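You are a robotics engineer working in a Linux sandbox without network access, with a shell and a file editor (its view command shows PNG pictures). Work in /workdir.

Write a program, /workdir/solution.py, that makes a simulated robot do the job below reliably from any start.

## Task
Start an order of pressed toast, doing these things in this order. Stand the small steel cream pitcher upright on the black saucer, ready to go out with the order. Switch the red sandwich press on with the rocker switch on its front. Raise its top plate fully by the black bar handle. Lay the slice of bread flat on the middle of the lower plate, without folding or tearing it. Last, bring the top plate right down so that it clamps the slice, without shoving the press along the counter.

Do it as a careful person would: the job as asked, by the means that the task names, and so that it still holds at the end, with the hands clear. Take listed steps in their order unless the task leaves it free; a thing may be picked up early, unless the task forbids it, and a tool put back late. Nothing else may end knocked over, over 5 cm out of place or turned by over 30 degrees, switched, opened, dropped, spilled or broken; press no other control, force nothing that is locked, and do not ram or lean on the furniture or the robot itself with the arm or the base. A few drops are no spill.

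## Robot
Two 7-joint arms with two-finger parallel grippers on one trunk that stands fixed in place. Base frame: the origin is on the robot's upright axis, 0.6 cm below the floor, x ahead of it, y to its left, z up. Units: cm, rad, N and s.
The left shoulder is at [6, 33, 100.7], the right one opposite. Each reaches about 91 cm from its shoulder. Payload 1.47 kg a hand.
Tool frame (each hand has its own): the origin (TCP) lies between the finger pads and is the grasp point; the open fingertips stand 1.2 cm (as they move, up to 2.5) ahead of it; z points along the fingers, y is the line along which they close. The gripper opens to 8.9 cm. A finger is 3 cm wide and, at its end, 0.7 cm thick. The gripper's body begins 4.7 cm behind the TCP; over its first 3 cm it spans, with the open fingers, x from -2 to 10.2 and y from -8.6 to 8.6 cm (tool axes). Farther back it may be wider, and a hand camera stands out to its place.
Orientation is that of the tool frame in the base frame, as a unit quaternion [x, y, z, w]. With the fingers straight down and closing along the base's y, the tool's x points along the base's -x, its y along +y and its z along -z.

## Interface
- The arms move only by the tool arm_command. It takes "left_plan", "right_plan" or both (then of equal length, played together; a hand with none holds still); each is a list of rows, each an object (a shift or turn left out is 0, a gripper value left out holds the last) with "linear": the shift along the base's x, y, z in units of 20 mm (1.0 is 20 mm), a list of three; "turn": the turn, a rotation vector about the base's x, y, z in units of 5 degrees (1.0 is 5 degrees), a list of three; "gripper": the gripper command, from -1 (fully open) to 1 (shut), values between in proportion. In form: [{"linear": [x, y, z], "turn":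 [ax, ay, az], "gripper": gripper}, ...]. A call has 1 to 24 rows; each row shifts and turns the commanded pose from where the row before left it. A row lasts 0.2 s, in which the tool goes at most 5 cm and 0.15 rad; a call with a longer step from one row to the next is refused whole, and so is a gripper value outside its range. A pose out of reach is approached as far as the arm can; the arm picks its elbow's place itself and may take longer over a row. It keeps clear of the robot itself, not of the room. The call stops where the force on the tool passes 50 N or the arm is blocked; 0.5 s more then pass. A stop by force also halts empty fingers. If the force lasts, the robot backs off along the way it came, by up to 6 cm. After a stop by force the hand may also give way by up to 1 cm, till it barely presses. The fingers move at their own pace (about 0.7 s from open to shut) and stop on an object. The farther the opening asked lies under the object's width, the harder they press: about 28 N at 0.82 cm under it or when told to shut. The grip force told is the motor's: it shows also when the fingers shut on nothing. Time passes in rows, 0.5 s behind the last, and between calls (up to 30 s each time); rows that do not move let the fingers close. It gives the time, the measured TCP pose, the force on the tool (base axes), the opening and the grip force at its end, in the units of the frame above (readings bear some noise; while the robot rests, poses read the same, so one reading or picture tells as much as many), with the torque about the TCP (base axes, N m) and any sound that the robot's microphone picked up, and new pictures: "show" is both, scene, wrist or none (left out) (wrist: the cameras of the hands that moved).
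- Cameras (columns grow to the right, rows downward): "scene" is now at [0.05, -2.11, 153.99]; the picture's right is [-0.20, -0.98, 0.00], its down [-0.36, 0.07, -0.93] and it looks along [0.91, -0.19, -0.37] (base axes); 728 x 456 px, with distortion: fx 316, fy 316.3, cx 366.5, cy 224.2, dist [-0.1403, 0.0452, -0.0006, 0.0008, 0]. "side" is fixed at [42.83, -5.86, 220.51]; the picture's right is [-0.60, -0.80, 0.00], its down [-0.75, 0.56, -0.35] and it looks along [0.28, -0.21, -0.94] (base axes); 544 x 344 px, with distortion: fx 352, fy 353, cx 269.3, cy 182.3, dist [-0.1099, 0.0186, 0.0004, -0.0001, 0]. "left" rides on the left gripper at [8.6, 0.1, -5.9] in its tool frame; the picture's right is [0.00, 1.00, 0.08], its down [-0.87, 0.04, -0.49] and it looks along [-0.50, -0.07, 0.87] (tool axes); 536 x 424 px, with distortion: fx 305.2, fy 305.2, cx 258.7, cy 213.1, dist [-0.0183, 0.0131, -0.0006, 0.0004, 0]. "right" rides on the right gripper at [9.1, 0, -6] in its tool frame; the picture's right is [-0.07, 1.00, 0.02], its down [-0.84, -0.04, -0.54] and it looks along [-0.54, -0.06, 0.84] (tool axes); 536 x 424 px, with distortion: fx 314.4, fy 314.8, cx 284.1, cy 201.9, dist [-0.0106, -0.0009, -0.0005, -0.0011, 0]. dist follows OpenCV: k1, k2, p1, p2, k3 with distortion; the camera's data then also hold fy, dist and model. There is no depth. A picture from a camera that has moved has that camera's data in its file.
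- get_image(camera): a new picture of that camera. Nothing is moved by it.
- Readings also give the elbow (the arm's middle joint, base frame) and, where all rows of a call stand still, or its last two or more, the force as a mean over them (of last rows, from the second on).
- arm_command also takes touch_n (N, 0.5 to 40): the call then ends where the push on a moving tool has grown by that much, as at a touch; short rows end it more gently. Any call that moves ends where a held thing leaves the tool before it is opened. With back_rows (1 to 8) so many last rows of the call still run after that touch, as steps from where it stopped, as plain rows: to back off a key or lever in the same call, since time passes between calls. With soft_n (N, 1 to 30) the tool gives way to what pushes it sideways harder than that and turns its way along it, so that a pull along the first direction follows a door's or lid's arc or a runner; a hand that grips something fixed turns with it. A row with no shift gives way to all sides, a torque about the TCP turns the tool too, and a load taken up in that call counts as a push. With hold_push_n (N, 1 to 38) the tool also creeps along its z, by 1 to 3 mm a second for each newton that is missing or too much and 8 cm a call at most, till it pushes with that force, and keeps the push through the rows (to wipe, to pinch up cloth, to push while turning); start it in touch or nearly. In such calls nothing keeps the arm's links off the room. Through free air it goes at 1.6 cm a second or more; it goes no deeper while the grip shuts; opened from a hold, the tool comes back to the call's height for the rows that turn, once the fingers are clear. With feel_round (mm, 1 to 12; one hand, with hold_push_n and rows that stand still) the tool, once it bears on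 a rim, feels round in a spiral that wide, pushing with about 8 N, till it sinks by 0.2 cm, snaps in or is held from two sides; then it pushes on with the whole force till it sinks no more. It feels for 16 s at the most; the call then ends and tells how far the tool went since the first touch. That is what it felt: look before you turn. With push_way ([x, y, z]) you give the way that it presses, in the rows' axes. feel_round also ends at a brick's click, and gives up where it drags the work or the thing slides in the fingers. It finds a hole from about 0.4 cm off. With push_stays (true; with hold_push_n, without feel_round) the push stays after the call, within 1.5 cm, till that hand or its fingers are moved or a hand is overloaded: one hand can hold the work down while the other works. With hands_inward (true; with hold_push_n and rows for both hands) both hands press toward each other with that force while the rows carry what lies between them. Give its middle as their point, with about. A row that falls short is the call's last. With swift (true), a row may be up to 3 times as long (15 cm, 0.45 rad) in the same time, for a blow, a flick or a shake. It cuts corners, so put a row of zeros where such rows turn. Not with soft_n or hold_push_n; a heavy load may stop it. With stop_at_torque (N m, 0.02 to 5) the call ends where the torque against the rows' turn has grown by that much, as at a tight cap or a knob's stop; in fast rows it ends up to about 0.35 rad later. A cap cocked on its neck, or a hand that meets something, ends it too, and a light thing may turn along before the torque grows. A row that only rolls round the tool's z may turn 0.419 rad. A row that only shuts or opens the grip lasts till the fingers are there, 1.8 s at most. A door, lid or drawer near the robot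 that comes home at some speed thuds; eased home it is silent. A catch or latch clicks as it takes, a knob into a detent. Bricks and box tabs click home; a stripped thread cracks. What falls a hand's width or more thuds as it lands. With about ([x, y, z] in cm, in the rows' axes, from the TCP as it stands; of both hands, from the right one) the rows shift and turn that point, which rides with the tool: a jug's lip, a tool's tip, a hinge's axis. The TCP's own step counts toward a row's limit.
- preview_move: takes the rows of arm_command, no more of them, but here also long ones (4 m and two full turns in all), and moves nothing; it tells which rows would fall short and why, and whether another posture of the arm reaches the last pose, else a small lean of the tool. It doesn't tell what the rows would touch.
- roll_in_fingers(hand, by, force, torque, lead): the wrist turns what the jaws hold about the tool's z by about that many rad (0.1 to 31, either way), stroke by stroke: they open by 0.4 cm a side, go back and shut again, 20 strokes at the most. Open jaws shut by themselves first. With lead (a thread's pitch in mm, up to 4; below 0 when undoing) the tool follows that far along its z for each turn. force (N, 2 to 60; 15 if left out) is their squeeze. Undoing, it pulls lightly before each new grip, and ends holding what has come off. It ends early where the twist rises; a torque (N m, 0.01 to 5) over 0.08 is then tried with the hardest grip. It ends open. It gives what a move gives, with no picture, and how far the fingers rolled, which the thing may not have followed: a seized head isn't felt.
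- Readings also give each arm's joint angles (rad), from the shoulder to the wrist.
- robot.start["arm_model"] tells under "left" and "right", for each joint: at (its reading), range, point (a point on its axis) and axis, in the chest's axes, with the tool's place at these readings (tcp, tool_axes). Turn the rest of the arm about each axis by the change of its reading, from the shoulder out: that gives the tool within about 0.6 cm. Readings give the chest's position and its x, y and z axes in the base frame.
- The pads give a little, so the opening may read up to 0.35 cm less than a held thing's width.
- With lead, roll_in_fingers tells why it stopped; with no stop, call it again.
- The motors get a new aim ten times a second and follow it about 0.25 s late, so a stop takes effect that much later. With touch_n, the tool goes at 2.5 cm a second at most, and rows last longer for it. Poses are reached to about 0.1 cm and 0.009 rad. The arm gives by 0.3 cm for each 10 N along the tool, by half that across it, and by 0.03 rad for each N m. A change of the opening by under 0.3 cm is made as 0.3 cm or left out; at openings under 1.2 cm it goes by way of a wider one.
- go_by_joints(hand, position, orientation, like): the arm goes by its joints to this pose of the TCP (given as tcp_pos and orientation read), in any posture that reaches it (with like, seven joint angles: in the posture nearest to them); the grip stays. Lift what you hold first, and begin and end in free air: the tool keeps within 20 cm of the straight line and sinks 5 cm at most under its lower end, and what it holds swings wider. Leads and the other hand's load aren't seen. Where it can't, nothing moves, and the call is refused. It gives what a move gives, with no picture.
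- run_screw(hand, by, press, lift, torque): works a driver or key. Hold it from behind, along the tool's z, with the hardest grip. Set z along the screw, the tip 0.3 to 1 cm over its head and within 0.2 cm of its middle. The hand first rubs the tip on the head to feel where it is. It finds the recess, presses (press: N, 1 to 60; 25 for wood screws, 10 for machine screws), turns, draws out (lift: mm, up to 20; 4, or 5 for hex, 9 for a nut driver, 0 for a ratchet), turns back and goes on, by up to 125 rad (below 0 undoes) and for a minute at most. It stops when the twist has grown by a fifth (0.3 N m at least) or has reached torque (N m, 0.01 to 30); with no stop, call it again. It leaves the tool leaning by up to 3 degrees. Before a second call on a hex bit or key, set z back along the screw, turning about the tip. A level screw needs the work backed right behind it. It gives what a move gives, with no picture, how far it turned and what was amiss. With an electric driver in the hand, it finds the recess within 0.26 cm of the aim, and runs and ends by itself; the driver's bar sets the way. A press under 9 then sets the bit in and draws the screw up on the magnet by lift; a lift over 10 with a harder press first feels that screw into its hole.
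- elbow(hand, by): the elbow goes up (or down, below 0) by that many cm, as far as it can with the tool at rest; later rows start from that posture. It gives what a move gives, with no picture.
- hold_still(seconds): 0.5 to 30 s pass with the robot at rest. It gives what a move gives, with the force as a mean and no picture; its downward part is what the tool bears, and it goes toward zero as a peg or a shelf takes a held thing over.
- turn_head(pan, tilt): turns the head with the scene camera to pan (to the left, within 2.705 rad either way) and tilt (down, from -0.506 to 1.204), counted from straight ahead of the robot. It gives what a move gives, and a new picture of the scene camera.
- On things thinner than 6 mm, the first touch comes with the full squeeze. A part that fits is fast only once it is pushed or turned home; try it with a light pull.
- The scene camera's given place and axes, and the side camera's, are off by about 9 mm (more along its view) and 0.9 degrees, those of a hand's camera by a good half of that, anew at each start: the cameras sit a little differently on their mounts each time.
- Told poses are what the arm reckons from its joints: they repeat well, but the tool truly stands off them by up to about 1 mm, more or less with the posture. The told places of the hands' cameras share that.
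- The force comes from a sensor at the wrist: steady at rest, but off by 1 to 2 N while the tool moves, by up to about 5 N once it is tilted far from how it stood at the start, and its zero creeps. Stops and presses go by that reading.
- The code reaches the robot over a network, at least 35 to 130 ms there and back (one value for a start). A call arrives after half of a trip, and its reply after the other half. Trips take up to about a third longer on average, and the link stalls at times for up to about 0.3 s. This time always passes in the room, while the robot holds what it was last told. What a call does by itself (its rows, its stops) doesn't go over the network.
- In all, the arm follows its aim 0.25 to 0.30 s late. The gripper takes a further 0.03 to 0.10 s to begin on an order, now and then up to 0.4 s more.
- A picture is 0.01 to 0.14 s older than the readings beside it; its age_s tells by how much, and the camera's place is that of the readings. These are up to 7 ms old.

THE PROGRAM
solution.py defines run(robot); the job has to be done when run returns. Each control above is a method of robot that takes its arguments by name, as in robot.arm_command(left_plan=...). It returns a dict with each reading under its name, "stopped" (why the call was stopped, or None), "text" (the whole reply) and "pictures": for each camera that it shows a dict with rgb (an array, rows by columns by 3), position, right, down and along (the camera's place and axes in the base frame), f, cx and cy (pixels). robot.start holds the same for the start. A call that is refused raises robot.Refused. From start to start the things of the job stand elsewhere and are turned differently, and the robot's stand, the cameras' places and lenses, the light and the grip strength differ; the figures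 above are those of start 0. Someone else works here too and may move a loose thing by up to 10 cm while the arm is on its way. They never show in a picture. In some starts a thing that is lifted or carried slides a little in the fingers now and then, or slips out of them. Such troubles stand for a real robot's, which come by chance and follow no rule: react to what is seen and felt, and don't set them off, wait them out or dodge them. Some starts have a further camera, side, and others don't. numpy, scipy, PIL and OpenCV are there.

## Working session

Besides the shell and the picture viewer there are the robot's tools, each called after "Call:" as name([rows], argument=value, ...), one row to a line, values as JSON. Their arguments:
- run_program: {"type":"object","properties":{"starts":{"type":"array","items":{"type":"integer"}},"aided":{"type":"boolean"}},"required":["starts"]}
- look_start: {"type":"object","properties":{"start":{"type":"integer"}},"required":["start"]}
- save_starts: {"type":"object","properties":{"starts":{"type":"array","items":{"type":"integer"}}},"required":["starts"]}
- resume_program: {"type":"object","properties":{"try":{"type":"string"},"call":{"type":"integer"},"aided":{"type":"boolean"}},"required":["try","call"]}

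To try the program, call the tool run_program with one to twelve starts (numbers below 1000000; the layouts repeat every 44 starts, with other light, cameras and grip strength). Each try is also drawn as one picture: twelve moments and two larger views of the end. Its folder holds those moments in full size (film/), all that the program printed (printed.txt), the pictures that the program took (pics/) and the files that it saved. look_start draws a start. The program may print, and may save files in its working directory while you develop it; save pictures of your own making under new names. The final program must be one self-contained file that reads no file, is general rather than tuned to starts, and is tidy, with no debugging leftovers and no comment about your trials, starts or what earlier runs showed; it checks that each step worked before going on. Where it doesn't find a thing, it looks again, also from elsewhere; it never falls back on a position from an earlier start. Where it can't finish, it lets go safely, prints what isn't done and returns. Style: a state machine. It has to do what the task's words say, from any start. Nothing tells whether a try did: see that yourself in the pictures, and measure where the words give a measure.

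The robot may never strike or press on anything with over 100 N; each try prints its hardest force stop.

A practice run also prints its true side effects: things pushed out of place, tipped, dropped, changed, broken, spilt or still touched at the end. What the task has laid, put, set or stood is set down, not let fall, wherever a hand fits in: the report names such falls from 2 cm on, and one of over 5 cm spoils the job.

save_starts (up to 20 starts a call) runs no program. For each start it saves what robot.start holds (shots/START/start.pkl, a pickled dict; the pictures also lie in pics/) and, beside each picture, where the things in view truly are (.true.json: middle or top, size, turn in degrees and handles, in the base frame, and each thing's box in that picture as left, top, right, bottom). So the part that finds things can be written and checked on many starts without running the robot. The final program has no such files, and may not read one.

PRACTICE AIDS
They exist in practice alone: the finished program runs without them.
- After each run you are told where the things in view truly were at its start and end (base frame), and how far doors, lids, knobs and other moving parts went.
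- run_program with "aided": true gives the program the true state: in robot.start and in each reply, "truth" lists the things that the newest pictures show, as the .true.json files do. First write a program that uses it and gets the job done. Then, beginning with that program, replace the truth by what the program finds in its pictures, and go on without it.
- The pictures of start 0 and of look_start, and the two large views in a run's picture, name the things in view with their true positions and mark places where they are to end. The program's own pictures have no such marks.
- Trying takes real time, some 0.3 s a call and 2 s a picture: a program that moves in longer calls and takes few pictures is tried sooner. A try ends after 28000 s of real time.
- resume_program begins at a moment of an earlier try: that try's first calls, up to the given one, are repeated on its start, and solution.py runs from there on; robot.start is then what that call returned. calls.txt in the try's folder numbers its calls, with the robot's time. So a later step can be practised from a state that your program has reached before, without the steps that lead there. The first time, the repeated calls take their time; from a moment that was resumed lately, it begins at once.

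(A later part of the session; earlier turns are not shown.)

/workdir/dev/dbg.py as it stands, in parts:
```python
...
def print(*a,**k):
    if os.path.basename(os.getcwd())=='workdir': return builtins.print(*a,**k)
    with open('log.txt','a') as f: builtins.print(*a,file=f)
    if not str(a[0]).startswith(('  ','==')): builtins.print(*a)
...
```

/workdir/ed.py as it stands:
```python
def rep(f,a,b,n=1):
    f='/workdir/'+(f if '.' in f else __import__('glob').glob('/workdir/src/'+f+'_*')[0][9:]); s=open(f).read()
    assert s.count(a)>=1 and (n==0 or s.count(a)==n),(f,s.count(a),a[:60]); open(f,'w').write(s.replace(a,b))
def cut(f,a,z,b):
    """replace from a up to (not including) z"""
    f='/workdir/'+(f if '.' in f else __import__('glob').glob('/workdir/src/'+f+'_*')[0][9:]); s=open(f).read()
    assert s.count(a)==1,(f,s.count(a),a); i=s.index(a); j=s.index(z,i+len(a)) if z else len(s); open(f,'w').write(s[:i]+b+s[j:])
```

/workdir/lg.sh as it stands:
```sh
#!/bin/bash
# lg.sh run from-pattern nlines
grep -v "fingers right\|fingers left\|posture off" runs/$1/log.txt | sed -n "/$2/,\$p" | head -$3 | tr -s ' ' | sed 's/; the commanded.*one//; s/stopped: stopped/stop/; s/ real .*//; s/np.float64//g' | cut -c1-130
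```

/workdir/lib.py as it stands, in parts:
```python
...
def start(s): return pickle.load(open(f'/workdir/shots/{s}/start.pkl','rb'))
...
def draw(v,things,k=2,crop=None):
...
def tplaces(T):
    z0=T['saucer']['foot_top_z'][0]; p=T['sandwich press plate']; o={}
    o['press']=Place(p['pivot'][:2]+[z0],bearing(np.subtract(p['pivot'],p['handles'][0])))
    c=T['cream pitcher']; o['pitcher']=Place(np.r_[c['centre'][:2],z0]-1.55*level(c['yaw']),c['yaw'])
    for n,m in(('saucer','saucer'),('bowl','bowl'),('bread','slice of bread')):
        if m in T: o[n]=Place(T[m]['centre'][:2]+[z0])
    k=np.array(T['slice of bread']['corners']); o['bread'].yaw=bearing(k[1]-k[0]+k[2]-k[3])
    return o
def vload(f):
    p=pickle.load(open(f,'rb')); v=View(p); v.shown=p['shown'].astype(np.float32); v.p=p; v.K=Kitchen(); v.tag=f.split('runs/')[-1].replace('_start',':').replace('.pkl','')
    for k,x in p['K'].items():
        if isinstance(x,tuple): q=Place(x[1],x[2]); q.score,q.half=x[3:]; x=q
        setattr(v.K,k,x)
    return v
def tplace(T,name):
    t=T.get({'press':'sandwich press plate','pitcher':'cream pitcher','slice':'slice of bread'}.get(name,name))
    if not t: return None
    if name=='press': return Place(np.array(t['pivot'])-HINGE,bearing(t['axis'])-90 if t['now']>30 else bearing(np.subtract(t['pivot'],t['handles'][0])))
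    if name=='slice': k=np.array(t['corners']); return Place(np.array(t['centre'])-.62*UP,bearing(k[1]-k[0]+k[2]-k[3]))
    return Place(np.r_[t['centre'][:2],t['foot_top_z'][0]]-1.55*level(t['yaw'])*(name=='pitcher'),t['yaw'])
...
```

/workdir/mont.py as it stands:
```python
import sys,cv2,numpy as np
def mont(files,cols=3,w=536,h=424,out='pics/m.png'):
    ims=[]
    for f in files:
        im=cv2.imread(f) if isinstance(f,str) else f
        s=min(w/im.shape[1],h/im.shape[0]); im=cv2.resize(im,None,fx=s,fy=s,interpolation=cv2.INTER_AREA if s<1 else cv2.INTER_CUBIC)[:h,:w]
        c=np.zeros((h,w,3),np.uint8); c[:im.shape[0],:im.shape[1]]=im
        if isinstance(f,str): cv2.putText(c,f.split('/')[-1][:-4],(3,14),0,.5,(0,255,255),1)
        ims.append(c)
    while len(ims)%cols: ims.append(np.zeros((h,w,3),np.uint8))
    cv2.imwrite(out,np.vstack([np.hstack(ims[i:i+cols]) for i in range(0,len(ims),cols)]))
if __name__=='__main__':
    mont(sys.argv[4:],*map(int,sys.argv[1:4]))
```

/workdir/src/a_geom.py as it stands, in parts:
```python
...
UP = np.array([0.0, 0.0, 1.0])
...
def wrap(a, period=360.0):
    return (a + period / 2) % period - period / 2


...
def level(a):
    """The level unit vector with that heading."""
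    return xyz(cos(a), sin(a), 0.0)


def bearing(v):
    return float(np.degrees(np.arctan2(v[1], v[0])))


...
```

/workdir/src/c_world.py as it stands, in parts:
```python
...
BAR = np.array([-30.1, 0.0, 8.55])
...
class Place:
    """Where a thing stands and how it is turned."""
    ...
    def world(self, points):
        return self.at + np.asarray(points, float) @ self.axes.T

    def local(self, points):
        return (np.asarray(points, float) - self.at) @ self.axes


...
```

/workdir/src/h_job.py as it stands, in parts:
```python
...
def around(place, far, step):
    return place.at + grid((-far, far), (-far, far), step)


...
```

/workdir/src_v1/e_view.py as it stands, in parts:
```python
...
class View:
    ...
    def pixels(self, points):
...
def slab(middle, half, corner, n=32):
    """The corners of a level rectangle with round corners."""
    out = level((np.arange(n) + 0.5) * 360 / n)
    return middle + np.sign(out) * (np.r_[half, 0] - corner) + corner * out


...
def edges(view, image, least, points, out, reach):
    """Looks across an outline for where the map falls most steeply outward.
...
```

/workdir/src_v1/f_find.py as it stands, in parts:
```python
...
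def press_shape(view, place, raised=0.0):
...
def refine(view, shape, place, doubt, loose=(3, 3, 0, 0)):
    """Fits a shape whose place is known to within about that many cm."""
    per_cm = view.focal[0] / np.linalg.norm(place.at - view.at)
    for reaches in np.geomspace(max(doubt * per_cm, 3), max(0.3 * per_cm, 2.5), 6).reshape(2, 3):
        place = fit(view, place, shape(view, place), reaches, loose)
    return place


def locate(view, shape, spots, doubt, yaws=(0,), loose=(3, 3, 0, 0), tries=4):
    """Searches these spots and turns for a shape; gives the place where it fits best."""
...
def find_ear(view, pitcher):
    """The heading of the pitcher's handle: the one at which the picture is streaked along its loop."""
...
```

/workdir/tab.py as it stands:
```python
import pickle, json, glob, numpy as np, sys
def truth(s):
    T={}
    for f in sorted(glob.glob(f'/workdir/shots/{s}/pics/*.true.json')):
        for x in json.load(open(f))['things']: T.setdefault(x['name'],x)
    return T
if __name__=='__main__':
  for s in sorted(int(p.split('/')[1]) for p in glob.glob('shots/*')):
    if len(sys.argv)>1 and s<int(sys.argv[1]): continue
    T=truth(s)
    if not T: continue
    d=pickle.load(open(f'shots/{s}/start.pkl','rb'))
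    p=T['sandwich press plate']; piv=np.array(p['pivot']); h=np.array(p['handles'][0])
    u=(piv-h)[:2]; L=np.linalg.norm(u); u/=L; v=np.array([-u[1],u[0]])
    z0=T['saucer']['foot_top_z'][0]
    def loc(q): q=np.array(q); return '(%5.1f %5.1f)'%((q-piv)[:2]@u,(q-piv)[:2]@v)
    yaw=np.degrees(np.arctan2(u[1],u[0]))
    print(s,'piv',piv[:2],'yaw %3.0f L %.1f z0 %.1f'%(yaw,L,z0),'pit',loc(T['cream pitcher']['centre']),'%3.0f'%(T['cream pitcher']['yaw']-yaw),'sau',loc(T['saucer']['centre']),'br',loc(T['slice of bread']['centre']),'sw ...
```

```bash
cd /workdir && export OMP_NUM_THREADS=1 OPENBLAS_NUM_THREADS=1 && cat src/e_view.py; sed -n 1,75p src/f_find.py; ls runs/019_start6/v*
```

```text
# ---------------------------------------------------------------- pictures

class View:
    """One picture, with its camera's place and the maps in which things are looked for."""

    def __init__(self, picture):
        self.at = np.array(picture["position"], float)
        self.axes = np.array([picture["right"], picture["down"], picture["along"]], float)
        self.focal = np.array([picture["f"], picture.get("fy", picture["f"])])
        self.centre = np.array([picture["cx"], picture["cy"]])
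        self.distortion = picture.get("dist", np.zeros(5))
        self.rgb = np.asarray(picture["rgb"], np.float32)
        red, green, blue = np.log(cv2.GaussianBlur(self.rgb, (0, 0), 0.6) + 12).transpose(2, 0, 1)
        self.dark, self.pale, self.red, self.grey = -red, blue, red - green, blue - red
        self.crumb = self.pale - 2 * self.red
        self.shown = np.ones(red.shape, np.float32)

    def pixels(self, points):
        seen = (points - self.at) @ self.axes.T
        x, y = np.moveaxis(np.clip(seen[..., :2] / np.maximum(seen[..., 2:], 0.01), -9, 9), -1, 0)
        k1, k2, p1, p2, k3 = self.distortion
        r2 = np.minimum(x * x + y * y, 2.5)
        radial = np.maximum(1 + k1 * r2 + k2 * r2 ** 2 + k3 * r2 ** 3, 0.7)
        return self.centre + self.focal * np.stack([x * radial + 2 * p1 * x * y + p2 * (r2 + 2 * x * x),
                                                    y * radial + 2 * p2 * x * y + p1 * (r2 + 2 * y * y)], -1)

    def sample(self, image, pixels):
        """The map's values at these pixels: NaN outside the picture and where the robot is in the way."""
        where = np.moveaxis(pixels[..., ::-1], -1, 0)
        return ndimage.map_coordinates(np.where(self.shown > 0, image, np.nan), where, order=1, cval=np.nan)

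    def read(self, image, points):
        return self.sample(image, self.pixels(points))

    def hide(self, centres, radii):
        """Marks what these balls cover."""
        for centre, radius in zip(centres, radii):
            if (centre - self.at) @ self.axes[2] > radius + 1:
                hull = cv2.convexHull(self.pixels(centre + radius * BALL).astype(np.int32))
                cv2.fillConvexPoly(self.shown, hull, 0)

    def silhouette(self, bodies, n):
        """Points along the common outline of convex bodies (given by their corners), and the ways outward."""
        hulls = [body[cv2.convexHull(self.pixels(body).astype(np.float32), returnPoints=False)[:, 0]] for body in bodies]
        sides = [unit(np.cross(np.roll(hull, -1, 0) - self.at, hull - self.at)) for hull in hulls]
        points, out = [], []
        for hull, side in zip(hulls, sides):
            loop = np.vstack([hull, hull[:1]])
            run = np.r_[0, np.cumsum(np.linalg.norm(np.diff(unit(loop - self.at), axis=0), axis=1))]
            stops = (np.arange(n) + 0.5) / n * run[-1]
            points.append(np.column_stack([np.interp(stops, run, column) for column in loop.T]))
            out.append(side[np.searchsorted(run, stops) - 1])
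        points, out = np.vstack(points), np.vstack(out)
        free = np.all([((points - self.at) @ side.T).max(1) > -1e-3 for side in sides], 0)
        return points[free], out[free]


def ring(radius, height, n=48):
    return radius * level(np.arange(n) * 360 / n) + height * UP


def slab(middle, half, corner, n=32):
    """The corners of a level rectangle with round corners."""
    out = level((np.arange(n) + 0.5) * 360 / n)
    return middle + np.sign(out) * (np.r_[half, 0] - corner) + corner * out


BALL = np.vstack([ring(cos(a), sin(a), 12) for a in range(-75, 76, 30)])


def edges(view, image, least, points, out, reach):
    """Looks across an outline for where the map falls most steeply outward.

    Gives those pixels, the outward directions and the fall over the least one (NaN where it is hidden)."""
    pixels = view.pixels(points)
    along = unit(view.pixels(points + 0.05 * unit(np.cross(points - view.at, out))) - pixels)
    out = along[:, ::-1] * [1, -1]
    steps = np.arange(-reach - 1, reach + 1.1, 0.25)
    profile = view.sample(image, pixels[:, None] + steps[:, None] * out[:, None])
    fall, steps = ndimage.uniform_filter1d(np.nan_to_num(profile[:, :-8] - profile[:, 8:]), 5, axis=1), steps[4:-4]
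    fall = (np.abs(fall) if least < 0 else fall) / abs(least)
    best = (fall * (1 - 0.3 * (steps / (reach + 2)) ** 2)).argmax(1)
    size = np.where(np.isnan(profile[:, profile.shape[1] // 2]), np.nan, fall[np.arange(len(best)), best])
    return pixels + steps[best, None] * out, out, size


def fit(view, guess, outlines, reaches, loose=(3, 3, 0, 0)):
    """Shifts and turns a place, as loosely as told for x, y, z and yaw, till its outlines lie on edges.

    An outline is (map, least fall, points, ways outward) in the place's frame; with a least fall
    below zero a rise does as well. The place that is given back bears a score: the share of the
    outlines that was found, where a hidden stretch counts as half missed."""
    prior = values = np.r_[guess.at, guess.yaw]
    stiffness = np.maximum(loose, 1e-4) ** -2.0
    points = np.vstack([outline[2] for outline in outlines])

    def misses(v):
        return ((view.pixels(Place(v[:3], v[3]).world(points)) - found) * out).sum(1)

    for reach in reaches:
        place = Place(values[:3], values[3])
        found, out, fall = map(np.concatenate, zip(*(edges(view, image, least, place.world(line), ways @ place.axes.T, reach)
                                                     for image, least, line, ways in outlines)))
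        trust = np.clip(2 * np.nan_to_num(fall) - 1, 0, 1)
        for _ in range(3):
            miss = misses(values)
            J = np.column_stack([(misses(values + step) - miss) / 0.01 for step in 0.01 * np.eye(4)])
            weighted = J.T * trust / (1 + (miss / (0.5 * reach)) ** 2) ** 2 / 4
            values = values - np.linalg.solve(weighted @ J + np.diag(stiffness),
                                              weighted @ miss + stiffness * (values - prior))
    place = Place(values[:3], values[3])
    place.score = (trust * np.exp(-(misses(values) / (0.6 * reach)) ** 2)).sum() / (len(fall) - np.isnan(fall).sum() / 2)
    return place


def contrast(view, image, least, points, out, spots):
    """For each shift of an outline, how well the map is higher just inside it than just outside."""
    rise = view.read(image, spots[:, None] + (points - out)) - view.read(image, spots[:, None] + (points + out))
    rise = np.abs(rise) if least < 0 else rise
    return np.nansum(np.tanh(rise / abs(2 * least)), 1) / (rise.shape[1] - np.isnan(rise).sum(1) / 2)


def peaks(spots, scores, n, apart):
    """The indices of the best few spots that lie that far apart."""
    scores, best = scores.copy(), []
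    while len(best) < n and np.isfinite(scores).any():
        best.append(scores.argmax())
        scores[np.linalg.norm(spots - spots[best[-1]], axis=1) < apart] = -np.inf
    return best


def grid(xs, ys, step):
    return xyz(*np.meshgrid(np.arange(*xs, step), np.arange(*ys, step)), 0).reshape(-1, 3)


def finger_shift(view, pose, opening):
    """Where a hand's camera sees its own fingers, against where they are: the error of its told place."""
    pad = [((-0.01, 0.13), (1.18, 0.25), (1.39, 0.34), (1.48, 0.55), (1.48, 3.6))]
    parts = pad + [((0.13, 0.62), (1.6, 0.4), (1.6, 3.8)), ((0.62, 1.29), (0.84, 1.33), (0.84, 4.6))]
    tip = 0.125 + 0.95 * lead(opening)
    bodies = [pose[0] + [(0.15 + x * end, side * (opening / 2 + y), tip - back)
                         for y in part[0] for x, back in part[1:] for end in (1, -1)] @ pose[1].T
              for part in parts for side in (1, -1)]

    def free_edge(shift):
        points, out = view.silhouette([body + shift for body in bodies], 50)
        x, y, z = ((points - shift - pose[0]) @ pose[1]).T
        free = z > tip - 3.4
        return points[free] - shift, out[free]

    points, out = free_edge(0)
    spots = np.vstack([grid((-1.5, 1.5), (-1.5, 1.5), 0.12) + z * UP for z in np.arange(-1.6, 1.7, 0.4)]) @ view.axes
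    place = Place(spots[contrast(view, view.dark, 0.2, points, 0.12 * out, spots).argmax()])
    for reaches in ((5, 4), (3, 2.5)):
        place = fit(view, place, [(view.dark, 0.2, *free_edge(place.at))], reaches, (1, 1, 1, 0))
    return place

# ---------------------------------------------------------------- what the things look like
# A shape gives, for a view and a place, outlines as (map, least fall, points, ways outward).

def outline(view, place, bodies, n):
    points, out = view.silhouette([place.world(body) for body in bodies], n)
    return place.local(points), out @ place.axes


def press_shape(view, place, raised=0.0):
    top = np.vstack([slab((-13.57, 0, z), (11.2 - inset, 15.0 - inset), 1.7 - inset) for z, inset in
                     ((8.4, 1.0), (8.7, 0.3), (9.45, 0), (11.05, 0.55), (11.55, 0.7), (11.93, 1.07), (12.07, 1.58))])
    base = np.vstack([slab((-13.16, 0, z), (11.68 - inset, 14.84 - inset), max(1.7 - inset, 0.1)) for z, inset in
                      ((0.46, 2.07), (0.6, 1.55), (0.98, 1.18), (2.4, 0), (3.13, 0.3))])
    tubes = [[(-30.19, 8.5, 8.67), (-30.19, -8.5, 8.67)]] + [[(-28.2, y, 8.87), (-26.3, y, 9.05)] for y in (10.47, -10.47)]
    return [(view.red, 0.12, *outline(view, place, [swung(top, raised), base], 90)),
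            (view.dark, 0.25, *outline(view, place, [swung(np.vstack([a + BALL, b + BALL]), raised) for a, b in tubes], 16))]


def plate_shape(view, place):
    """The black lower plate of the open press, without the stretch in front of the hinge."""
    points, out = outline(view, place, [slab((-13.6, 0, 5.6), (10.1, 13.6), 0.3)], 120)
    free = (points[:, 0] < -5) | (np.abs(points[:, 1]) > 9.5)
    return [(view.dark, 0.3, points[free], out[free])]


def counter_shape(view, place):
    points = xyz(0, np.arange(-40, 71), -COUNTER_THICKNESS)
    out = unit(np.cross(points - place.local(view.at), (0, -1, 0)))
    return [(view.pale, 0.25, points, out)]


def kettle_shape(view, place):
    points, out = outline(view, place, [np.vstack([ring(KETTLE_RADIUS - 0.3, 1.5), ring(KETTLE_RADIUS, 29.8)])], 120)
    top, foot = points[:, 2] > 29, points[:, 2] < 2
    return [(view.dark, 0.1, points[top], out[top]), (-view.dark, 0.1, points[foot], out[foot]),
            (view.grey, 0.05, points[~top], out[~top]),
            (view.dark, 0.3, *outline(view, place, [BALL * (2.1, 2.1, 1.0) + 34.2 * UP], 20))]


def bowl_shape(view, place):
    return [(view.pale, 0.2, *outline(view, place, [ring(BOWL_RADIUS - 0.3, BOWL_HEIGHT)], 60))]


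def saucer_shape(view, place):
    return [(view.grey + 0.2 * view.dark, 0.12, *outline(view, place, [ring(SAUCER_RADIUS - 0.05, SAUCER_HEIGHT - 0.15)], 60))]


def pitcher_shape(view, place):
    rim = outline(view, place, [ring(PITCHER_RIM - 0.1, PITCHER_HEIGHT)], 48)
    return [(view.grey, 0.08, *rim), (view.dark, -0.2, *rim)]


def bread_shape(view, place):
    return [(view.crumb, 0.4, *outline(view, place, [slab(BREAD_THICKNESS * UP, (5.3, 4.6), 1.6)], 60))]


def refine(view, shape, place, doubt, loose=(3, 3, 0, 0)):
    """Fits a shape whose place is known to within about that many cm."""
    per_cm = view.focal[0] / np.linalg.norm(place.at - view.at)
    for reaches in np.geomspace(max(doubt * per_cm, 3), max(0.3 * per_cm, 2.5), 6).reshape(2, 3):
        place = fit(view, place, shape(view, place), reaches, loose)
    return place


def locate(view, shape, spots, doubt, yaws=(0,), loose=(3, 3, 0, 0), tries=4):
    """Searches these spots and turns for a shape; gives the place where it fits best."""
    scores = np.zeros((len(yaws), len(spots)))
    for score, yaw in zip(scores, yaws):
        middle = Place(np.median(spots, 0), yaw)
        for image, least, points, out in shape(view, middle):
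            points, out = points[::2] @ middle.axes.T, out[::2] @ middle.axes.T
            score += len(points) * contrast(view, image, least, points, doubt * out, spots)
    return max((refine(view, shape, Place(spots[k], yaws[scores[:, k].argmax()]), 1.5 * doubt, loose)
                for k in peaks(spots, scores.max(0), tries, 3 * doubt)), key=lambda place: place.score)

runs/019_start6/v01_survey_scene.pkl
runs/019_start6/v02_align_scene.pkl
runs/019_start6/v03_align_right.pkl
runs/019_start6/v04_check_pitcher_right.pkl
runs/019_start6/v05_move_pitcher_right.pkl
runs/019_start6/v06_move_pitcher_right.pkl
runs/019_start6/v07_check_pitcher_right.pkl
runs/019_start6/v08_switch_on_right.pkl
runs/019_start6/v09_switch_on_right.pkl
runs/019_start6/v10_switch_on_right.pkl
runs/019_start6/v11_check_raised_scene.pkl
runs/019_start6/v12_check_raised_right.pkl
runs/019_start6/v13_check_raised_scene.pkl
runs/019_start6/v14_check_raised_right.pkl
runs/019_start6/v15_check_raised_scene.pkl
runs/019_start6/v16_check_raised_right.pkl
runs/019_start6/v17_check_raised_scene.pkl
runs/019_start6/v18_check_raised_right.pkl
runs/019_start6/v19_check_raised_scene.pkl
runs/019_start6/v20_check_raised_right.pkl
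runs/019_start6/v21_check_raised_scene.pkl
runs/019_start6/v22_check_raised_right.pkl
```

```bash
cd /workdir && export OMP_NUM_THREADS=1 OPENBLAS_NUM_THREADS=1 && cat > t9.py <<'E'
from lib import *
ims=[]
for f in ('019_start6/v12','019_start6/v14','019_start57/v13'):
    v=vload(glob.glob('runs/'+f+'*')[0]); K=v.K; t=tplace(v.p['truth'],'press')
    p=locate(v,press_shape,around(K.press,12,1.2),1,K.press.yaw+np.arange(-24,25,6),(3,3,0,10))
    print(f,p.at-t.at,p.yaw-t.yaw,p.score)
    P=[p.world(o[2]) for o in press_shape(v,p)]
    P+=[K.counter.world(np.linspace((32.3,-.45,z),(60,-.45,z),30)) for z in (24,30)]
    ims.append(cv2.resize(draw(v,P,2),(640,506),interpolation=cv2.INTER_AREA))
cv2.imwrite('pics/m.png',np.hstack(ims))
E
python t9.py; grep "fingers right" runs/019_start6/log.txt | head -12; cat src/g_eyes.py
```

```text
019_start6/v12 [ 0.26  0.28 -0.05] 0.16785719877570315 0.5126892276502463
019_start6/v14 [ 0.18  0.76 -0.05] 1.0810886982159946 0.4967813246808115
019_start57/v13 [ 0.23 -0.05  0.  ] -0.18081775357188512 0.6117680287567393
   fingers right [-0.48  0.15  0.47] 0.76
   fingers right [-0.56  0.15  0.47] 0.81
   fingers right [-0.6   0.14  0.51] 0.84
   fingers right [-0.5   0.14  0.43] 0.79
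   fingers right [-0.5   0.14  0.45] 0.8
   fingers right [-0.51  0.12  0.49] 0.76
   fingers right [-0.54  0.14  0.44] 0.8
   fingers right [-0.51  0.17  0.45] 0.81
   fingers right [-0.45  0.16  0.45] 0.8
   fingers right [-0.5   0.15  0.47] 0.82
   fingers right [-0.5   0.15  0.44] 0.82
class Eyes:
    """Takes pictures, corrects the cameras' told places, and marks where the robot is in the way."""

    def __init__(self, body):
        self.body = body
        self.shifts = {hand: [] for hand in HANDS}
        self.as_seen = self.as_it_is = Place((0, 0, 0))

    def correct(self, view):
        view.at = self.as_it_is.world(self.as_seen.local(view.at))
        view.axes = view.axes @ self.as_seen.axes @ self.as_it_is.axes.T

    def hide_arm(self, view, hand, margin):
        centres, radii = self.body.arms[hand].balls(self.body.joints(hand)[None], self.body.opening(hand))
        view.hide(centres[0], radii + margin)

    def head(self, toward=None):
        if toward is None:
            reply = self.body.call("get_image", camera="scene")
        else:
            reply = self.body.call("turn_head", pan=float(toward[0]), tilt=float(np.clip(toward[1], 0, 1.2)))
        view = View(reply["pictures"]["scene"])
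        self.correct(view)
        for hand in HANDS:
            self.hide_arm(view, hand, 1.2)
        keep(view,'scene',self.body) #DBG
        return view

    def hand(self, hand, empty=True):
        view = View(self.body.call("get_image", camera=hand)["pictures"][hand])
        (position, axes), opening = self.body.pose(hand), self.body.opening(hand)
        if empty and opening > 2.5 or not self.shifts[hand]:
            fingers = finger_shift(view, (position, axes), opening)
            self.shifts[hand].append((*fingers.at @ axes, fingers.score ** 8 + 1e-9))
            print('   fingers',hand,fingers.at@axes,round(fingers.score,2)) #DBG
        shifts = np.array(self.shifts[hand])
        view.at = view.at - axes @ np.average(shifts[:, :3], 0, shifts[:, 3])
        balls = hand_balls(opening)
        view.hide(position + balls[:, :3] @ axes.T, balls[:, 3] + 0.5)
        self.hide_arm(view, HANDS[hand == "left"], 1.2)
        keep(view,hand,self.body) #DBG
        return view
```

View /workdir/pics/m.png

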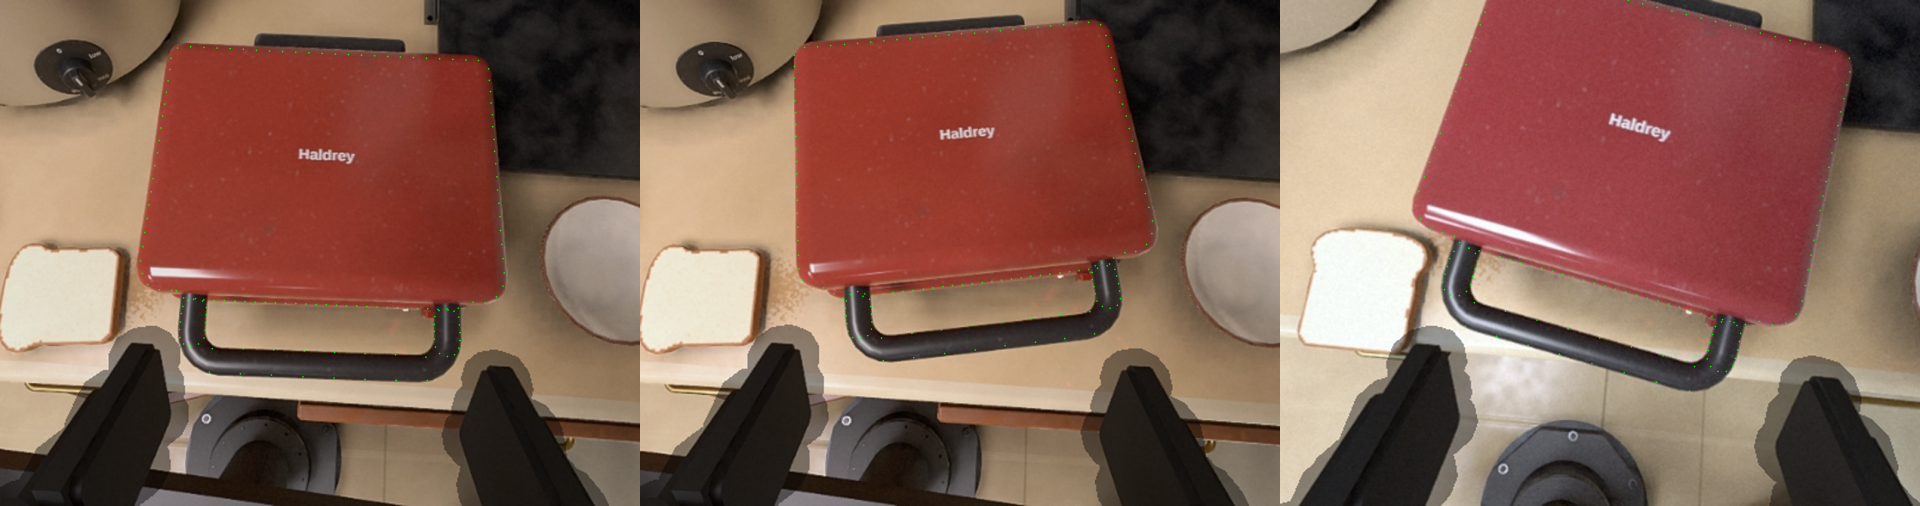

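```bash
cd /workdir && export OMP_NUM_THREADS=1 OPENBLAS_NUM_THREADS=1 && cat > t9.py <<'E'
from lib import *
V=[]
for d in sorted(glob.glob('runs/01[2-9]_*')):
    fs=[f for f in sorted(glob.glob(d+'/v*')) if ('check_raised' in f or 'align' in f) and 'scene' not in f]
    n=0
    for f in fs[:3]:
        try: v=vload(f)
        except Exception: continue
        T=v.p['truth']
        if 'sandwich press plate' not in T or T['sandwich press plate']['now']>1: continue
        v.t=tplace(T,'press'); V.append(v)
print(len(V))
# signed misses (cm) of each side, at the true place
A=[]
for v in V:
    o=press_shape(v,v.t); row=[]
    for k,(image,least,line,ways) in enumerate(o):
        W=v.t.world(line); f,out,size=edges(v,image,least,W,ways@v.t.axes.T,9)
        m=((f-v.pixels(W))*out).sum(1)*((W-v.at)@v.axes[2])/v.focal[0]
        ok=size>1
        if k==0: sel=[(line[:,0]>-4)&(abs(line[:,1])<12),(line[:,0]<-23)&(abs(line[:,1])<8),(line[:,1]>13)&(abs(line[:,0]+13.5)<9),(line[:,1]<-13)&(abs(line[:,0]+13.5)<9)]
        else: sel=[(abs(line[:,1])<8)&(line[:,0]>-30.2),(abs(line[:,1])<8)&(line[:,0]<-30.2),(line[:,1]>9)&(line[:,0]>-28.3)&(ways[:,1]>.8),(line[:,1]<-9)&(line[:,0]>-28.3)&(ways[:,1]<-.8)]
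        row+=[np.median(m[s&ok]) if (s&ok).any() else np.nan for s in sel]
        if k==0: zz=[np.median(line[s,2]) for s in sel]
    A.append(row); print(v.tag[:14],np.round(row,2),np.round(zz,1),v.t.local(v.at).round())
print(np.nanmean(A,0),np.nanstd(A,0))
E
python t9.py 2>/dev/null | awk 'NR%2==1 || /^\[/'
```

```text
25
012:16/v03_ali [ 0.64 -0.41  0.16  0.1   0.36 -0.33  0.    0.  ] [11.5  2.4 11.5 11.5] [-28.   2.  39.]
012:19/v03_ali [ 0.57 -0.67  0.41 -0.19  0.29 -0.33  0.24 -0.26] [11.5  2.4  9.5 11.5] [-26.   5.  42.]
012:9/v03_alig [ 0.29 -0.12 -0.02  0.19  0.2  -0.14 -0.22  0.25] [11.5  2.4 11.5 11.5] [-26.   3.  39.]
019:0/v13_chec [ 0.34 -0.24 -0.13  0.31  0.25 -0.17 -0.29  0.29] [11.5  2.4 11.5 11.5] [-28.  -1.  41.]
019:15/v03_ali [ 0.39 -0.34  0.05  0.24  0.28 -0.2   0.01  0.02] [11.5  2.4 11.5 11.5] [-29.   0.  40.]
019:17/v03_ali [ 0.36 -0.22  0.3  -0.07  0.27 -0.16  0.13 -0.12] [11.5  2.4 11.5 11.5] [-28.   2.  40.]
019:5/v03_alig [ 0.45 -0.27  0.24  0.03  0.28 -0.21  0.    0.  ] [11.5  2.4 11.5 11.5] [-28.   2.  42.]
019:57/v03_ali [ 0.32 -0.32  0.15 -0.02  0.19 -0.16  0.12 -0.06] [11.5  2.4 11.5 11.5] [-25.  -2.  39.]
019:57/v15_che [ 0.29 -0.14  0.19 -0.07  0.16 -0.1   0.18 -0.13] [11.5  2.4 11.5 11.5] [-28.  -1.  40.]
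019:6/v12_chec [ 0.43 -0.3   0.45 -0.19  0.29 -0.2   0.24 -0.13] [11.5  2.4 11.5 11.5] [-28.   1.  41.]
019:60/v03_ali [ 0.5  -0.33  0.22  0.08  0.35 -0.29  0.03  0.  ] [11.5  2.4 11.5 11.5] [-27.   1.  41.]
019:7/v03_alig [-0.15  0.15 -0.02  0.05 -0.05  0.15 -0.03  0.04] [11.5  2.4 11.5 11.5] [-28.  -0.  41.]
[ 0.36 -0.25  0.16  0.05  0.24 -0.17  0.03 -0.  ] [0.17 0.16 0.2  0.16 0.1  0.12 0.18 0.16]
```

```bash
cd /workdir && export OMP_NUM_THREADS=1 OPENBLAS_NUM_THREADS=1 && cat > t10.py <<'E'
from lib import *
A=[]
for d in sorted(glob.glob('runs/01[2-9]_*')):
    fs=[f for f in sorted(glob.glob(d+'/v*')) if ('check_raised' in f or 'align' in f) and 'scene' not in f]
    for f in fs[:4]:
        try: v=vload(f)
        except Exception: continue
        T=v.p['truth']
        if 'sandwich press plate' not in T or T['sandwich press plate']['now']>1: continue
        t=tplace(T,'press')
        p=refine(v,press_shape,Place(t.at+(.5,-.5,0),t.yaw+2),1.5,(3,3,0,10))
        h=refine(v,press_shape,Place(t.at+(.5,-.5,.5),t.yaw+2),1.5,(3,3,2,10))
        A.append([*t.local(p.at)[:2],*(t.local(p.world(BAR))-BAR)[:2],p.yaw-t.yaw,p.score,h.at[2]-t.at[2]])
A=np.array(A); print(len(A)); print(A.mean(0),A.std(0),A.min(0),A.max(0),sep='\n')
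E
python t10.py; python - <<'E'
from ed import *
rep('f','slab((-13.57, 0, z), (11.2 - inset, 15.0 - inset)','slab((-13.35, 0, z), (11.3 - inset, 15.1 - inset)')
rep('f','slab((-13.16, 0, z)','slab((-12.96, 0, z)')
rep('f','[(-30.19, 8.5, 8.67), (-30.19, -8.5, 8.67)]','[(-30.03, 8.5, 8.67), (-30.03, -8.5, 8.67)]')
E
python t10.py; sed -i 's/max(0.3 \* per_cm, 2.5)/max(0.45 * per_cm, 2.5)/' src/f_find.py; python t10.py;  sed -i 's/max(0.45 \* per_cm, 2.5)/max(0.3 * per_cm, 2.5)/' src/f_find.py
```

```text
28
[ 0.25  0.06  0.25 -0.02  0.16  0.6   0.19]
[0.14 0.26 0.14 0.21 0.3  0.07 0.09]
[-0.13 -0.73 -0.13 -0.67 -0.63  0.33 -0.01]
[0.62 0.39 0.62 0.23 0.63 0.7  0.37]
28
[ 0.06  0.06  0.06 -0.02  0.17  0.69  0.02]
[0.13 0.25 0.13 0.22 0.3  0.09 0.09]
[-0.33 -0.66 -0.33 -0.71 -0.64  0.29 -0.18]
[0.3  0.46 0.3  0.21 0.62 0.78 0.22]
28
[ 0.06  0.07  0.06 -0.02  0.17  0.72  0.02]
[0.13 0.25 0.13 0.22 0.3  0.09 0.09]
[-0.33 -0.63 -0.33 -0.7  -0.64  0.34 -0.18]
[0.3  0.46 0.3  0.21 0.59 0.78 0.21]
```

```bash
cd /workdir && export OMP_NUM_THREADS=1 OPENBLAS_NUM_THREADS=1 && sed -i 's/^        A.append/        if p.score<.62 or abs(t.local(p.at)[1])>.4: print(v.tag,t.local(p.at),p.score,t.local(v.at))\n        A.append/' t10.py && python t10.py | head -8; grep -h "fingers" runs/012_start4/log.txt runs/012_start4/printed.txt 2>/dev/null| head -3; sed -n 284,297p src/h_job.py; sed -n 76,153p src/f_find.py; ./lg.sh 019_start5 check_pitcher 40
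```

```text
012:18/v03_align_right [-0.02 -0.12 -0.  ] 0.6057265892126329 [-25.88   1.38  40.09]
012:19/v03_align_left [ 0.3  -0.66  0.  ] 0.2927553558064677 [-25.88   5.    41.7 ]
012:6/v03_align_right [0.04 0.46 0.  ] 0.718774572633531 [-28.88   1.13  40.07]
019:6/v03_align_right [0.06 0.41 0.  ] 0.6997305584593028 [-28.83   1.12  39.95]
019:6/v12_check_raised_right [0.12 0.42 0.  ] 0.7294787425452136 [-27.87   0.76  40.67]
019:6/v14_check_raised_right [0.14 0.46 0.  ] 0.6850070053366601 [-29.89   3.09  40.66]
019:6/v16_check_raised_right [0.18 0.46 0.  ] 0.6775331282384324 [-29.82   3.06  40.71]
019:7/v03_align_right [-0.33 -0.14 -0.  ] 0.6056659196302683 [-28.09  -0.22  41.13]
        solids, others = kitchen.solids(), kitchen.solids(without=("pitcher", "ear"))
        return ways, ([(PITCHER_FREE, solids, ()), (PITCHER_FREE, solids, ("pitcher",))]
                      + [(2 * PITCHER_RIM, others, ())] * 4 + [(PITCHER_FREE, others, ())])

    def move_pitcher(self):
        """Carries the pitcher low over the counter, and sets it down by touch."""
        kitchen, body, pitcher, saucer = self.kitchen, self.body, self.kitchen.pitcher, self.kitchen.saucer
        hand, (above, at, raised, out, over, _, _), _ = body.choose(*self.pitcher_ways())
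        seen = self.find_pitcher(self.eyes.hand(hand), around(pitcher, 3, 0.4))
        found('pitcher',seen) #DBG
        if seen.score < 0.3 or apart(seen, pitcher) > 0.9:
            raise Trouble("the pitcher is not where it was")
        if body.glide(hand, [at], step=0.5, touch_n=5):
            body.glide(hand, [above])

def find_press(view):
    """The press is looked for wherever the picture is red, at about a counter's height."""
    spots = grid((0, 120), (-120, 120), 2) + USUAL_COUNTER_HEIGHT * UP
    red = np.nan_to_num(view.read(cv2.blur(view.red, (15, 15)), spots + 12 * UP))
    spots = spots[red >= 0.6 * red.max()]
    press = max((locate(view, press_shape, spots - PLATE[0] * level(yaw), 1.5, yaw + np.array([-10, 0, 10]), (5, 5, 0, 10), 2)
                 for yaw in (-60, -30, 0, 30, 60)), key=lambda place: place.score)
    ray = unit(press.world(PLATE) - view.at)
    return max((refine(view, press_shape, Place(press.at + farther * ray, press.yaw), 1.5, (5, 5, 1.5, 10))
                for farther in range(-6, 7, 2)), key=lambda place: place.score - ((place.at[2] - USUAL_COUNTER_HEIGHT) / 12) ** 2)


def find_counter(view, press):
    """The counter's front edge, at the point level with the left side of the black dispenser."""
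    spots = press.world(xyz(np.arange(-60, -22), 0, 0))
    counter = locate(view, counter_shape, spots, 1.5, press.yaw + np.arange(-40, 41, 2), (5, 5, 0, 5))
    along = counter.local(press.world(PLATE))[1] - np.arange(0, 45, 0.5)
    dark = np.ma.median(np.ma.masked_invalid(view.read(view.dark, counter.world(xyz(60, along[:, None], np.arange(6, 20))))), 1)
    black = ndimage.binary_opening((dark > dark.min() + 0.7).filled(True), np.ones(12))
    counter.at = counter.world((0, min(along[black.argmax()] + 1.5, along[0] - 12), 0))
    return counter


def find_kettle(view, spots):
    """The soup kettle, with x toward its black dial."""
    foot = locate(view, kettle_shape, spots, 1.2).at
    headings = bearing(view.at - foot) + np.arange(-80, 81, 2)
    shade = view.read(view.dark, foot + (KETTLE_RADIUS + 0.3) * level(headings)[:, None] + np.arange(3, 7, 0.5)[:, None] * UP)
    return Place(foot, headings[ndimage.uniform_filter1d(np.nan_to_num(shade - np.nanmedian(shade)).mean(1), 7).argmax()])


def find_ear(view, pitcher):
    """The heading of the pitcher's handle: the one at which the picture is streaked along its loop."""
    corners = np.array([(3.9, 7.75), (5.9, 7.55), (6.55, 6.6), (6.1, 3.7), (4.4, 2.7)])
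    loop = np.vstack([np.linspace(a, b, n, endpoint=False) for a, b, n in zip(corners, corners[1:], (10, 3, 6, 4))])
    headings = np.arange(0, 360, 3)
    points = pitcher.at + loop[:, :1] * level(headings)[:, None] + loop[:, 1:] * UP
    along, ray = unit(np.gradient(points, axis=1)), unit(points - view.at)
    across = unit(np.cross(along, ray))
    patch = points + np.arange(-0.45, 0.5, 0.1)[:, None, None, None] * across
    steep = [np.abs(view.read(view.dark, patch + 0.12 * way) - view.read(view.dark, patch - 0.12 * way)).mean(0)
             for way in (across, np.cross(across, ray))]
    body = drum(pitcher.at, PITCHER_RIM + 0.4, 0, PITCHER_HEIGHT + 0.3)
    free = body(points + np.arange(-12, 12)[:, None, None, None] * ray).min(0) > 0
    streaks = np.nan_to_num((steep[0] - steep[1]) / (steep[0] + 0.08)) * free
    if SHOW: print(np.sort(streaks.mean(1)[peaks(level(headings),streaks.mean(1),2,.6)])[::-1],end=' ') #DBG
    return float(headings[ndimage.uniform_filter1d(streaks.mean(1), 3, mode="wrap").argmax()])


def measure_bread(view, place):
    """The rectangle round the slice's crust: a place whose x is along its length, with its half sizes."""
    out = level(np.arange(0, 360, 4))
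    radii = np.arange(3, 8.5, 0.1)
    profile = view.read(view.crumb, place.at + BREAD_THICKNESS * UP + radii[:, None] * out[:, None])
    fall = np.nan_to_num(profile[:, :-3] - profile[:, 3:])
    steep = (fall > 0.3 * np.percentile(fall.max(1), 75)) & (fall == ndimage.maximum_filter1d(fall, 5))
    seen = steep.any(1)
    radius = ndimage.median_filter(radii[steep.argmax(1)][seen], 5, mode="wrap") + 0.35
    crust = radius[:, None] * out[seen]
    yaws = np.arange(-90, 90)
    spans = np.ptp(crust @ level(yaws).T, axis=0)
    k = (spans * np.roll(spans, 90) + 1e-3 * np.roll(spans, 90)).argmin()
    axes = turn(UP, yaws[k])
    low, high = (crust @ axes).min(0), (crust @ axes).max(0)
    bread = Place(place.at + axes @ (low + high) / 2, yaws[k])
    bread.half, bread.score = (high - low)[:2] / 2, seen.mean()
    return bread


def lamp_is_lit(view, press):
    """The lamp beside the rocker shows as a small spot that is far brighter than all round it."""
    spots = LAMP + grid((-0.9, 1), (-0.9, 1), 0.1)[:, [2, 0, 1]]
    halo = view.read(view.rgb[..., 1], press.world(spots[:, None] + ring(0.65, 0, 12)[:, [2, 0, 1]]))
    glow = view.read(view.rgb[..., 1], press.world(spots)) - np.nan_to_num(halo).max(1)
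    print('   lamp',np.nan_to_num(glow).max(),np.isnan(glow).mean()) #DBG
    return np.nan_to_num(glow).max() > 70

== check_pitcher call 17 t 32.9
 chose right 0.12 [(0, 70)] [-1.23 -0.63 1.31 1.75 0.08 1.03 0.84]
 found saucer <[ 72.1 -14.09 90.94] -0.0> 0.59 err [0.2 0.01 0.04] 0.0
 found pitcher <[ 67.1 -40.97 90.94] 63.0> 0.61 err [ 0.06 -0.26 0.04] -2.0
== move_pitcher call 20 t 36.6
 chose right 3.16 [(90, 65, 9.0)] [-1.06 0.45 0.98 1.52 0.01 1.15 -1.08]
 found pitcher <[ 67. -40.66 90.94] 63.0> 0.70 err [-0.04 0.05 0.04] -2.0
 stop in row 8 (right hand): the held thing left the tool [array([ 0.2, -0.4, 0. ])]
move_pitcher: stopped in row 8 (right hand): the held thing left the tool
== check_pitcher call 29 t 53.4
 chose right 0.17 [(0, 70)] [-1.12 -0.65 1.26 1.79 0.07 1.06 0.88]
 found saucer <[ 72.07 -14.07 90.94] -0.0> 0.61 err [0.17 0.03 0.04] 0.0
 found pitcher <[ 65.24 -39.03 90.94] 69.0> 0.57 err [ 0.1 -0.18 0.04] 0.0
== move_pitcher call 32 t 57.8
 chose right 2.27 [(90, 65, 9.0)] [-1.12 0.34 1. 1.63 0.1 1.11 -1.11]
 found pitcher <[ 65.24 -38.71 90.94] 69.0> 0.74 err [0.1 0.14 0.04] 0.0
 found saucer <[ 73.66 -10.94 90.94] -0.0> 0.64 err [-0.14 -0.04 0.04] 0.0
 stop in row 3 (right hand): TOUCH [array([-0.3, -0.8, -0.9])]
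move_pitcher: the hand fell short
== check_pitcher call 46 t 88.6
 chose right 0.16 [(0, 70)] [-1.19 -0.63 1.3 1.76 0.07 1.05 0.87]
 found saucer <[ 73.97 -10.91 90.94] -0.0> 0.57 err [ 0.17 -0.01 0.04] 0.0
 found pitcher <[ 63.39 -42.32 90.94] 156.0> 0.60 err [ 0.35 -0.22 0.04] 33.0
== move_pitcher call 49 t 93.0
 chose right 4.91 [(72, 72, 9.0)] [-1.24 0.27 1.1 1.69 -0.03 1.09 -0.75]
 found pitcher <[ 63.15 -42.01 90.94] 123.0> 0.69 err [0.11 0.09 0.04] 0.0
 stop in row 12 (right hand): TOUCH [array([-0.5, -0.8, 1.3])]
move_pitcher: the fingers met something on the way to the pitcher
== check_pitcher call 55 t 103.5
 chose right 0.15 [(0, 70)] [-1.16 -0.61 1.28 1.72 0.04 1.1 0.88]
 found saucer <[ 73.99 -10.95 90.94] 0.0> 0.58 err [ 0.19 -0.05 0.04] 0.0
 found pitcher <[ 63.46 -42.3 90.94] 273.0> 0.60 err [ 0.33 -0.29 0.04] 151.0
== move_pitcher call 59 t 108.4
 chose right 2.7 [(90, 72, 9.0)] [-1.09 0.35 0.96 1.57 -0.01 1.22 -1.08]
 found pitcher <[ 63.15 -41.91 90.94] 120.0> 0.73 err [0.03 0.1 0.04] -2.0
 found saucer <[ 73.74 -10.79 90.94] -0.0> 0.54 err [-0.06 0.11 0.04] 0.0
 stop in row 13 (right hand): TOUCH [array([ 0. , -0.7, -1.9])]
 sunk -0.78
== check_pitcher call 71 t 133.4
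 chose right 0.2 [(0, 70)] [ 1.32 0.67 -1.02 1.29 -0.12 1.14 1.21]
```

```bash
cd /workdir && export OMP_NUM_THREADS=1 OPENBLAS_NUM_THREADS=1 && cat > t11.py <<'E'
from lib import *
import lib
lib.SHOW=True
ims=[]
for f in sorted(glob.glob('runs/01[2-9]_*/v*_pitcher_*')):
    if 'scene' in f: continue
    try: v=vload(f)
    except Exception: continue
    if v.p['opening']<8: continue
    t=tplace(v.p['truth'],'pitcher')
    if t.at[2]>v.K.height+.5: continue
    sp=around(t,2,.5); p=locate(v,pitcher_shape,sp,.5)
    print(v.tag[:16],end=' '); e=find_ear(v,p); print(round(wrap(e-t.yaw)),round(wrap(t.yaw-bearing(t.at-v.at))),end=' | ' if 'check' in f else '\n')
    if abs(wrap(e-t.yaw))>12:
        ims.append(cv2.resize(draw(v,[p.at+np.array([(0,0,9),(0,0,0),6*level(e)+7.5*UP,6*level(t.yaw)+7.5*UP])],4,120),(400,400)))
cv2.imwrite('pics/m.png',np.hstack(ims))
E
python t11.py
```

```text
012:0/v04_check_ [0.48 0.08] 6 107 | 012:0/v05_move_p [0.52 0.09] 0 31
012:16/v04_check [0.52 0.02] 0 106 | 012:16/v05_move_ [0.39 0.08] 0 131
012:18/v04_check [0.31 0.03] -6 134 | 012:18/v05_move_ [0.57 0.27] -3 -165
012:19/v04_check [0.41 0.08] -1 96 | 012:19/v05_move_ [0.25 0.15] -70 169
012:6/v04_check_ [0.41 0.16] 2 111 | 012:6/v05_move_p [0.45 0.3 ] -4 53
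012:9/v04_check_ [0.44 0.05] 2 114 | 012:9/v05_move_p [0.45 0.08] -1 166
019:0/v04_check_ [0.48 0.08] 3 107 | 019:0/v05_move_p [0.53 0.1 ] 0 32
019:15/v04_check [0.34 0.04] -1 118 | 019:15/v05_move_ [0.42 0.2 ] -4 -172
019:17/v04_check [0.34 0.05] -5 134 | 019:17/v05_move_ [0.4  0.15] -2 -20
019:5/v04_check_ [0.27 0.25] -2 138 | 019:5/v05_move_p [0.54 0.05] -2 -172
019:5/v06_check_ [0.24 0.06] 0 141 | 019:5/v07_move_p [0.5  0.05] 0 -166
019:5/v09_check_ [0.17 0.14] 33 -155 | 019:5/v10_move_p [0.51 0.13] 0 -92
019:5/v11_check_ [0.13 0.12] 151 -158 | 019:5/v12_move_p [0.54 0.2 ] -2 -110
019:57/v04_check [0.39 0.02] 3 112 | 019:57/v05_move_ [0.54 0.1 ] -3 56
019:6/v04_check_ [0.38 0.19] -1 112 | 019:6/v05_move_p [0.46 0.32] -4 56
019:60/v04_check [0.47 0.03] 3 106 | 019:60/v05_move_ [0.41 0.21] 0 130
019:7/v04_check_ [0.43 0.01] 1 97 | 019:7/v05_move_p [0.63 0.06] -2 -178
```

View /workdir/pics/m.png

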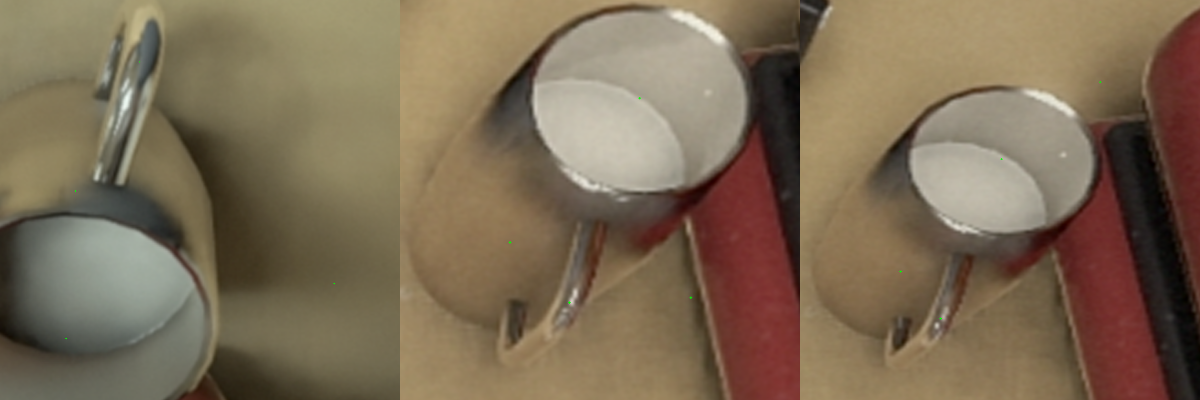

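```bash
cd /workdir && sed -n 32,47p runs/019_start5/calls.txt | tr '\n' ';'; cat > solution.py <<'E'
def run(robot):
    print(robot.start["text"][:1500])
E
python - <<'E'
from lib import *
for f in ('v07','v08'):
    v=vload(glob.glob('runs/019_start5/'+f+'*')[0]); print(v.p['pose'][0],Rotation.from_matrix(v.p['pose'][1]).as_quat())
E
```

```text
32 57.8 s get_image;33 61.1 s arm_command;34 63.6 s go_by_joints;35 65.9 s go_by_joints;36 66.0 s get_image;37 70.0 s arm_command;38 71.2 s arm_command;39 76.7 s arm_command;40 78.1 s arm_command;41 78.1 s get_image;42 83.6 s arm_command;43 84.9 s arm_command;44 86.0 s arm_command;45 87.0 s arm_command;46 88.6 s arm_command;47 91.8 s go_by_joints;[ 63.96 -40.85 105.48] [ 0.88  0.43  0.19 -0.09]
[ 72.09 -14.01 103.57] [ 0.88  0.43  0.19 -0.1 ]
```

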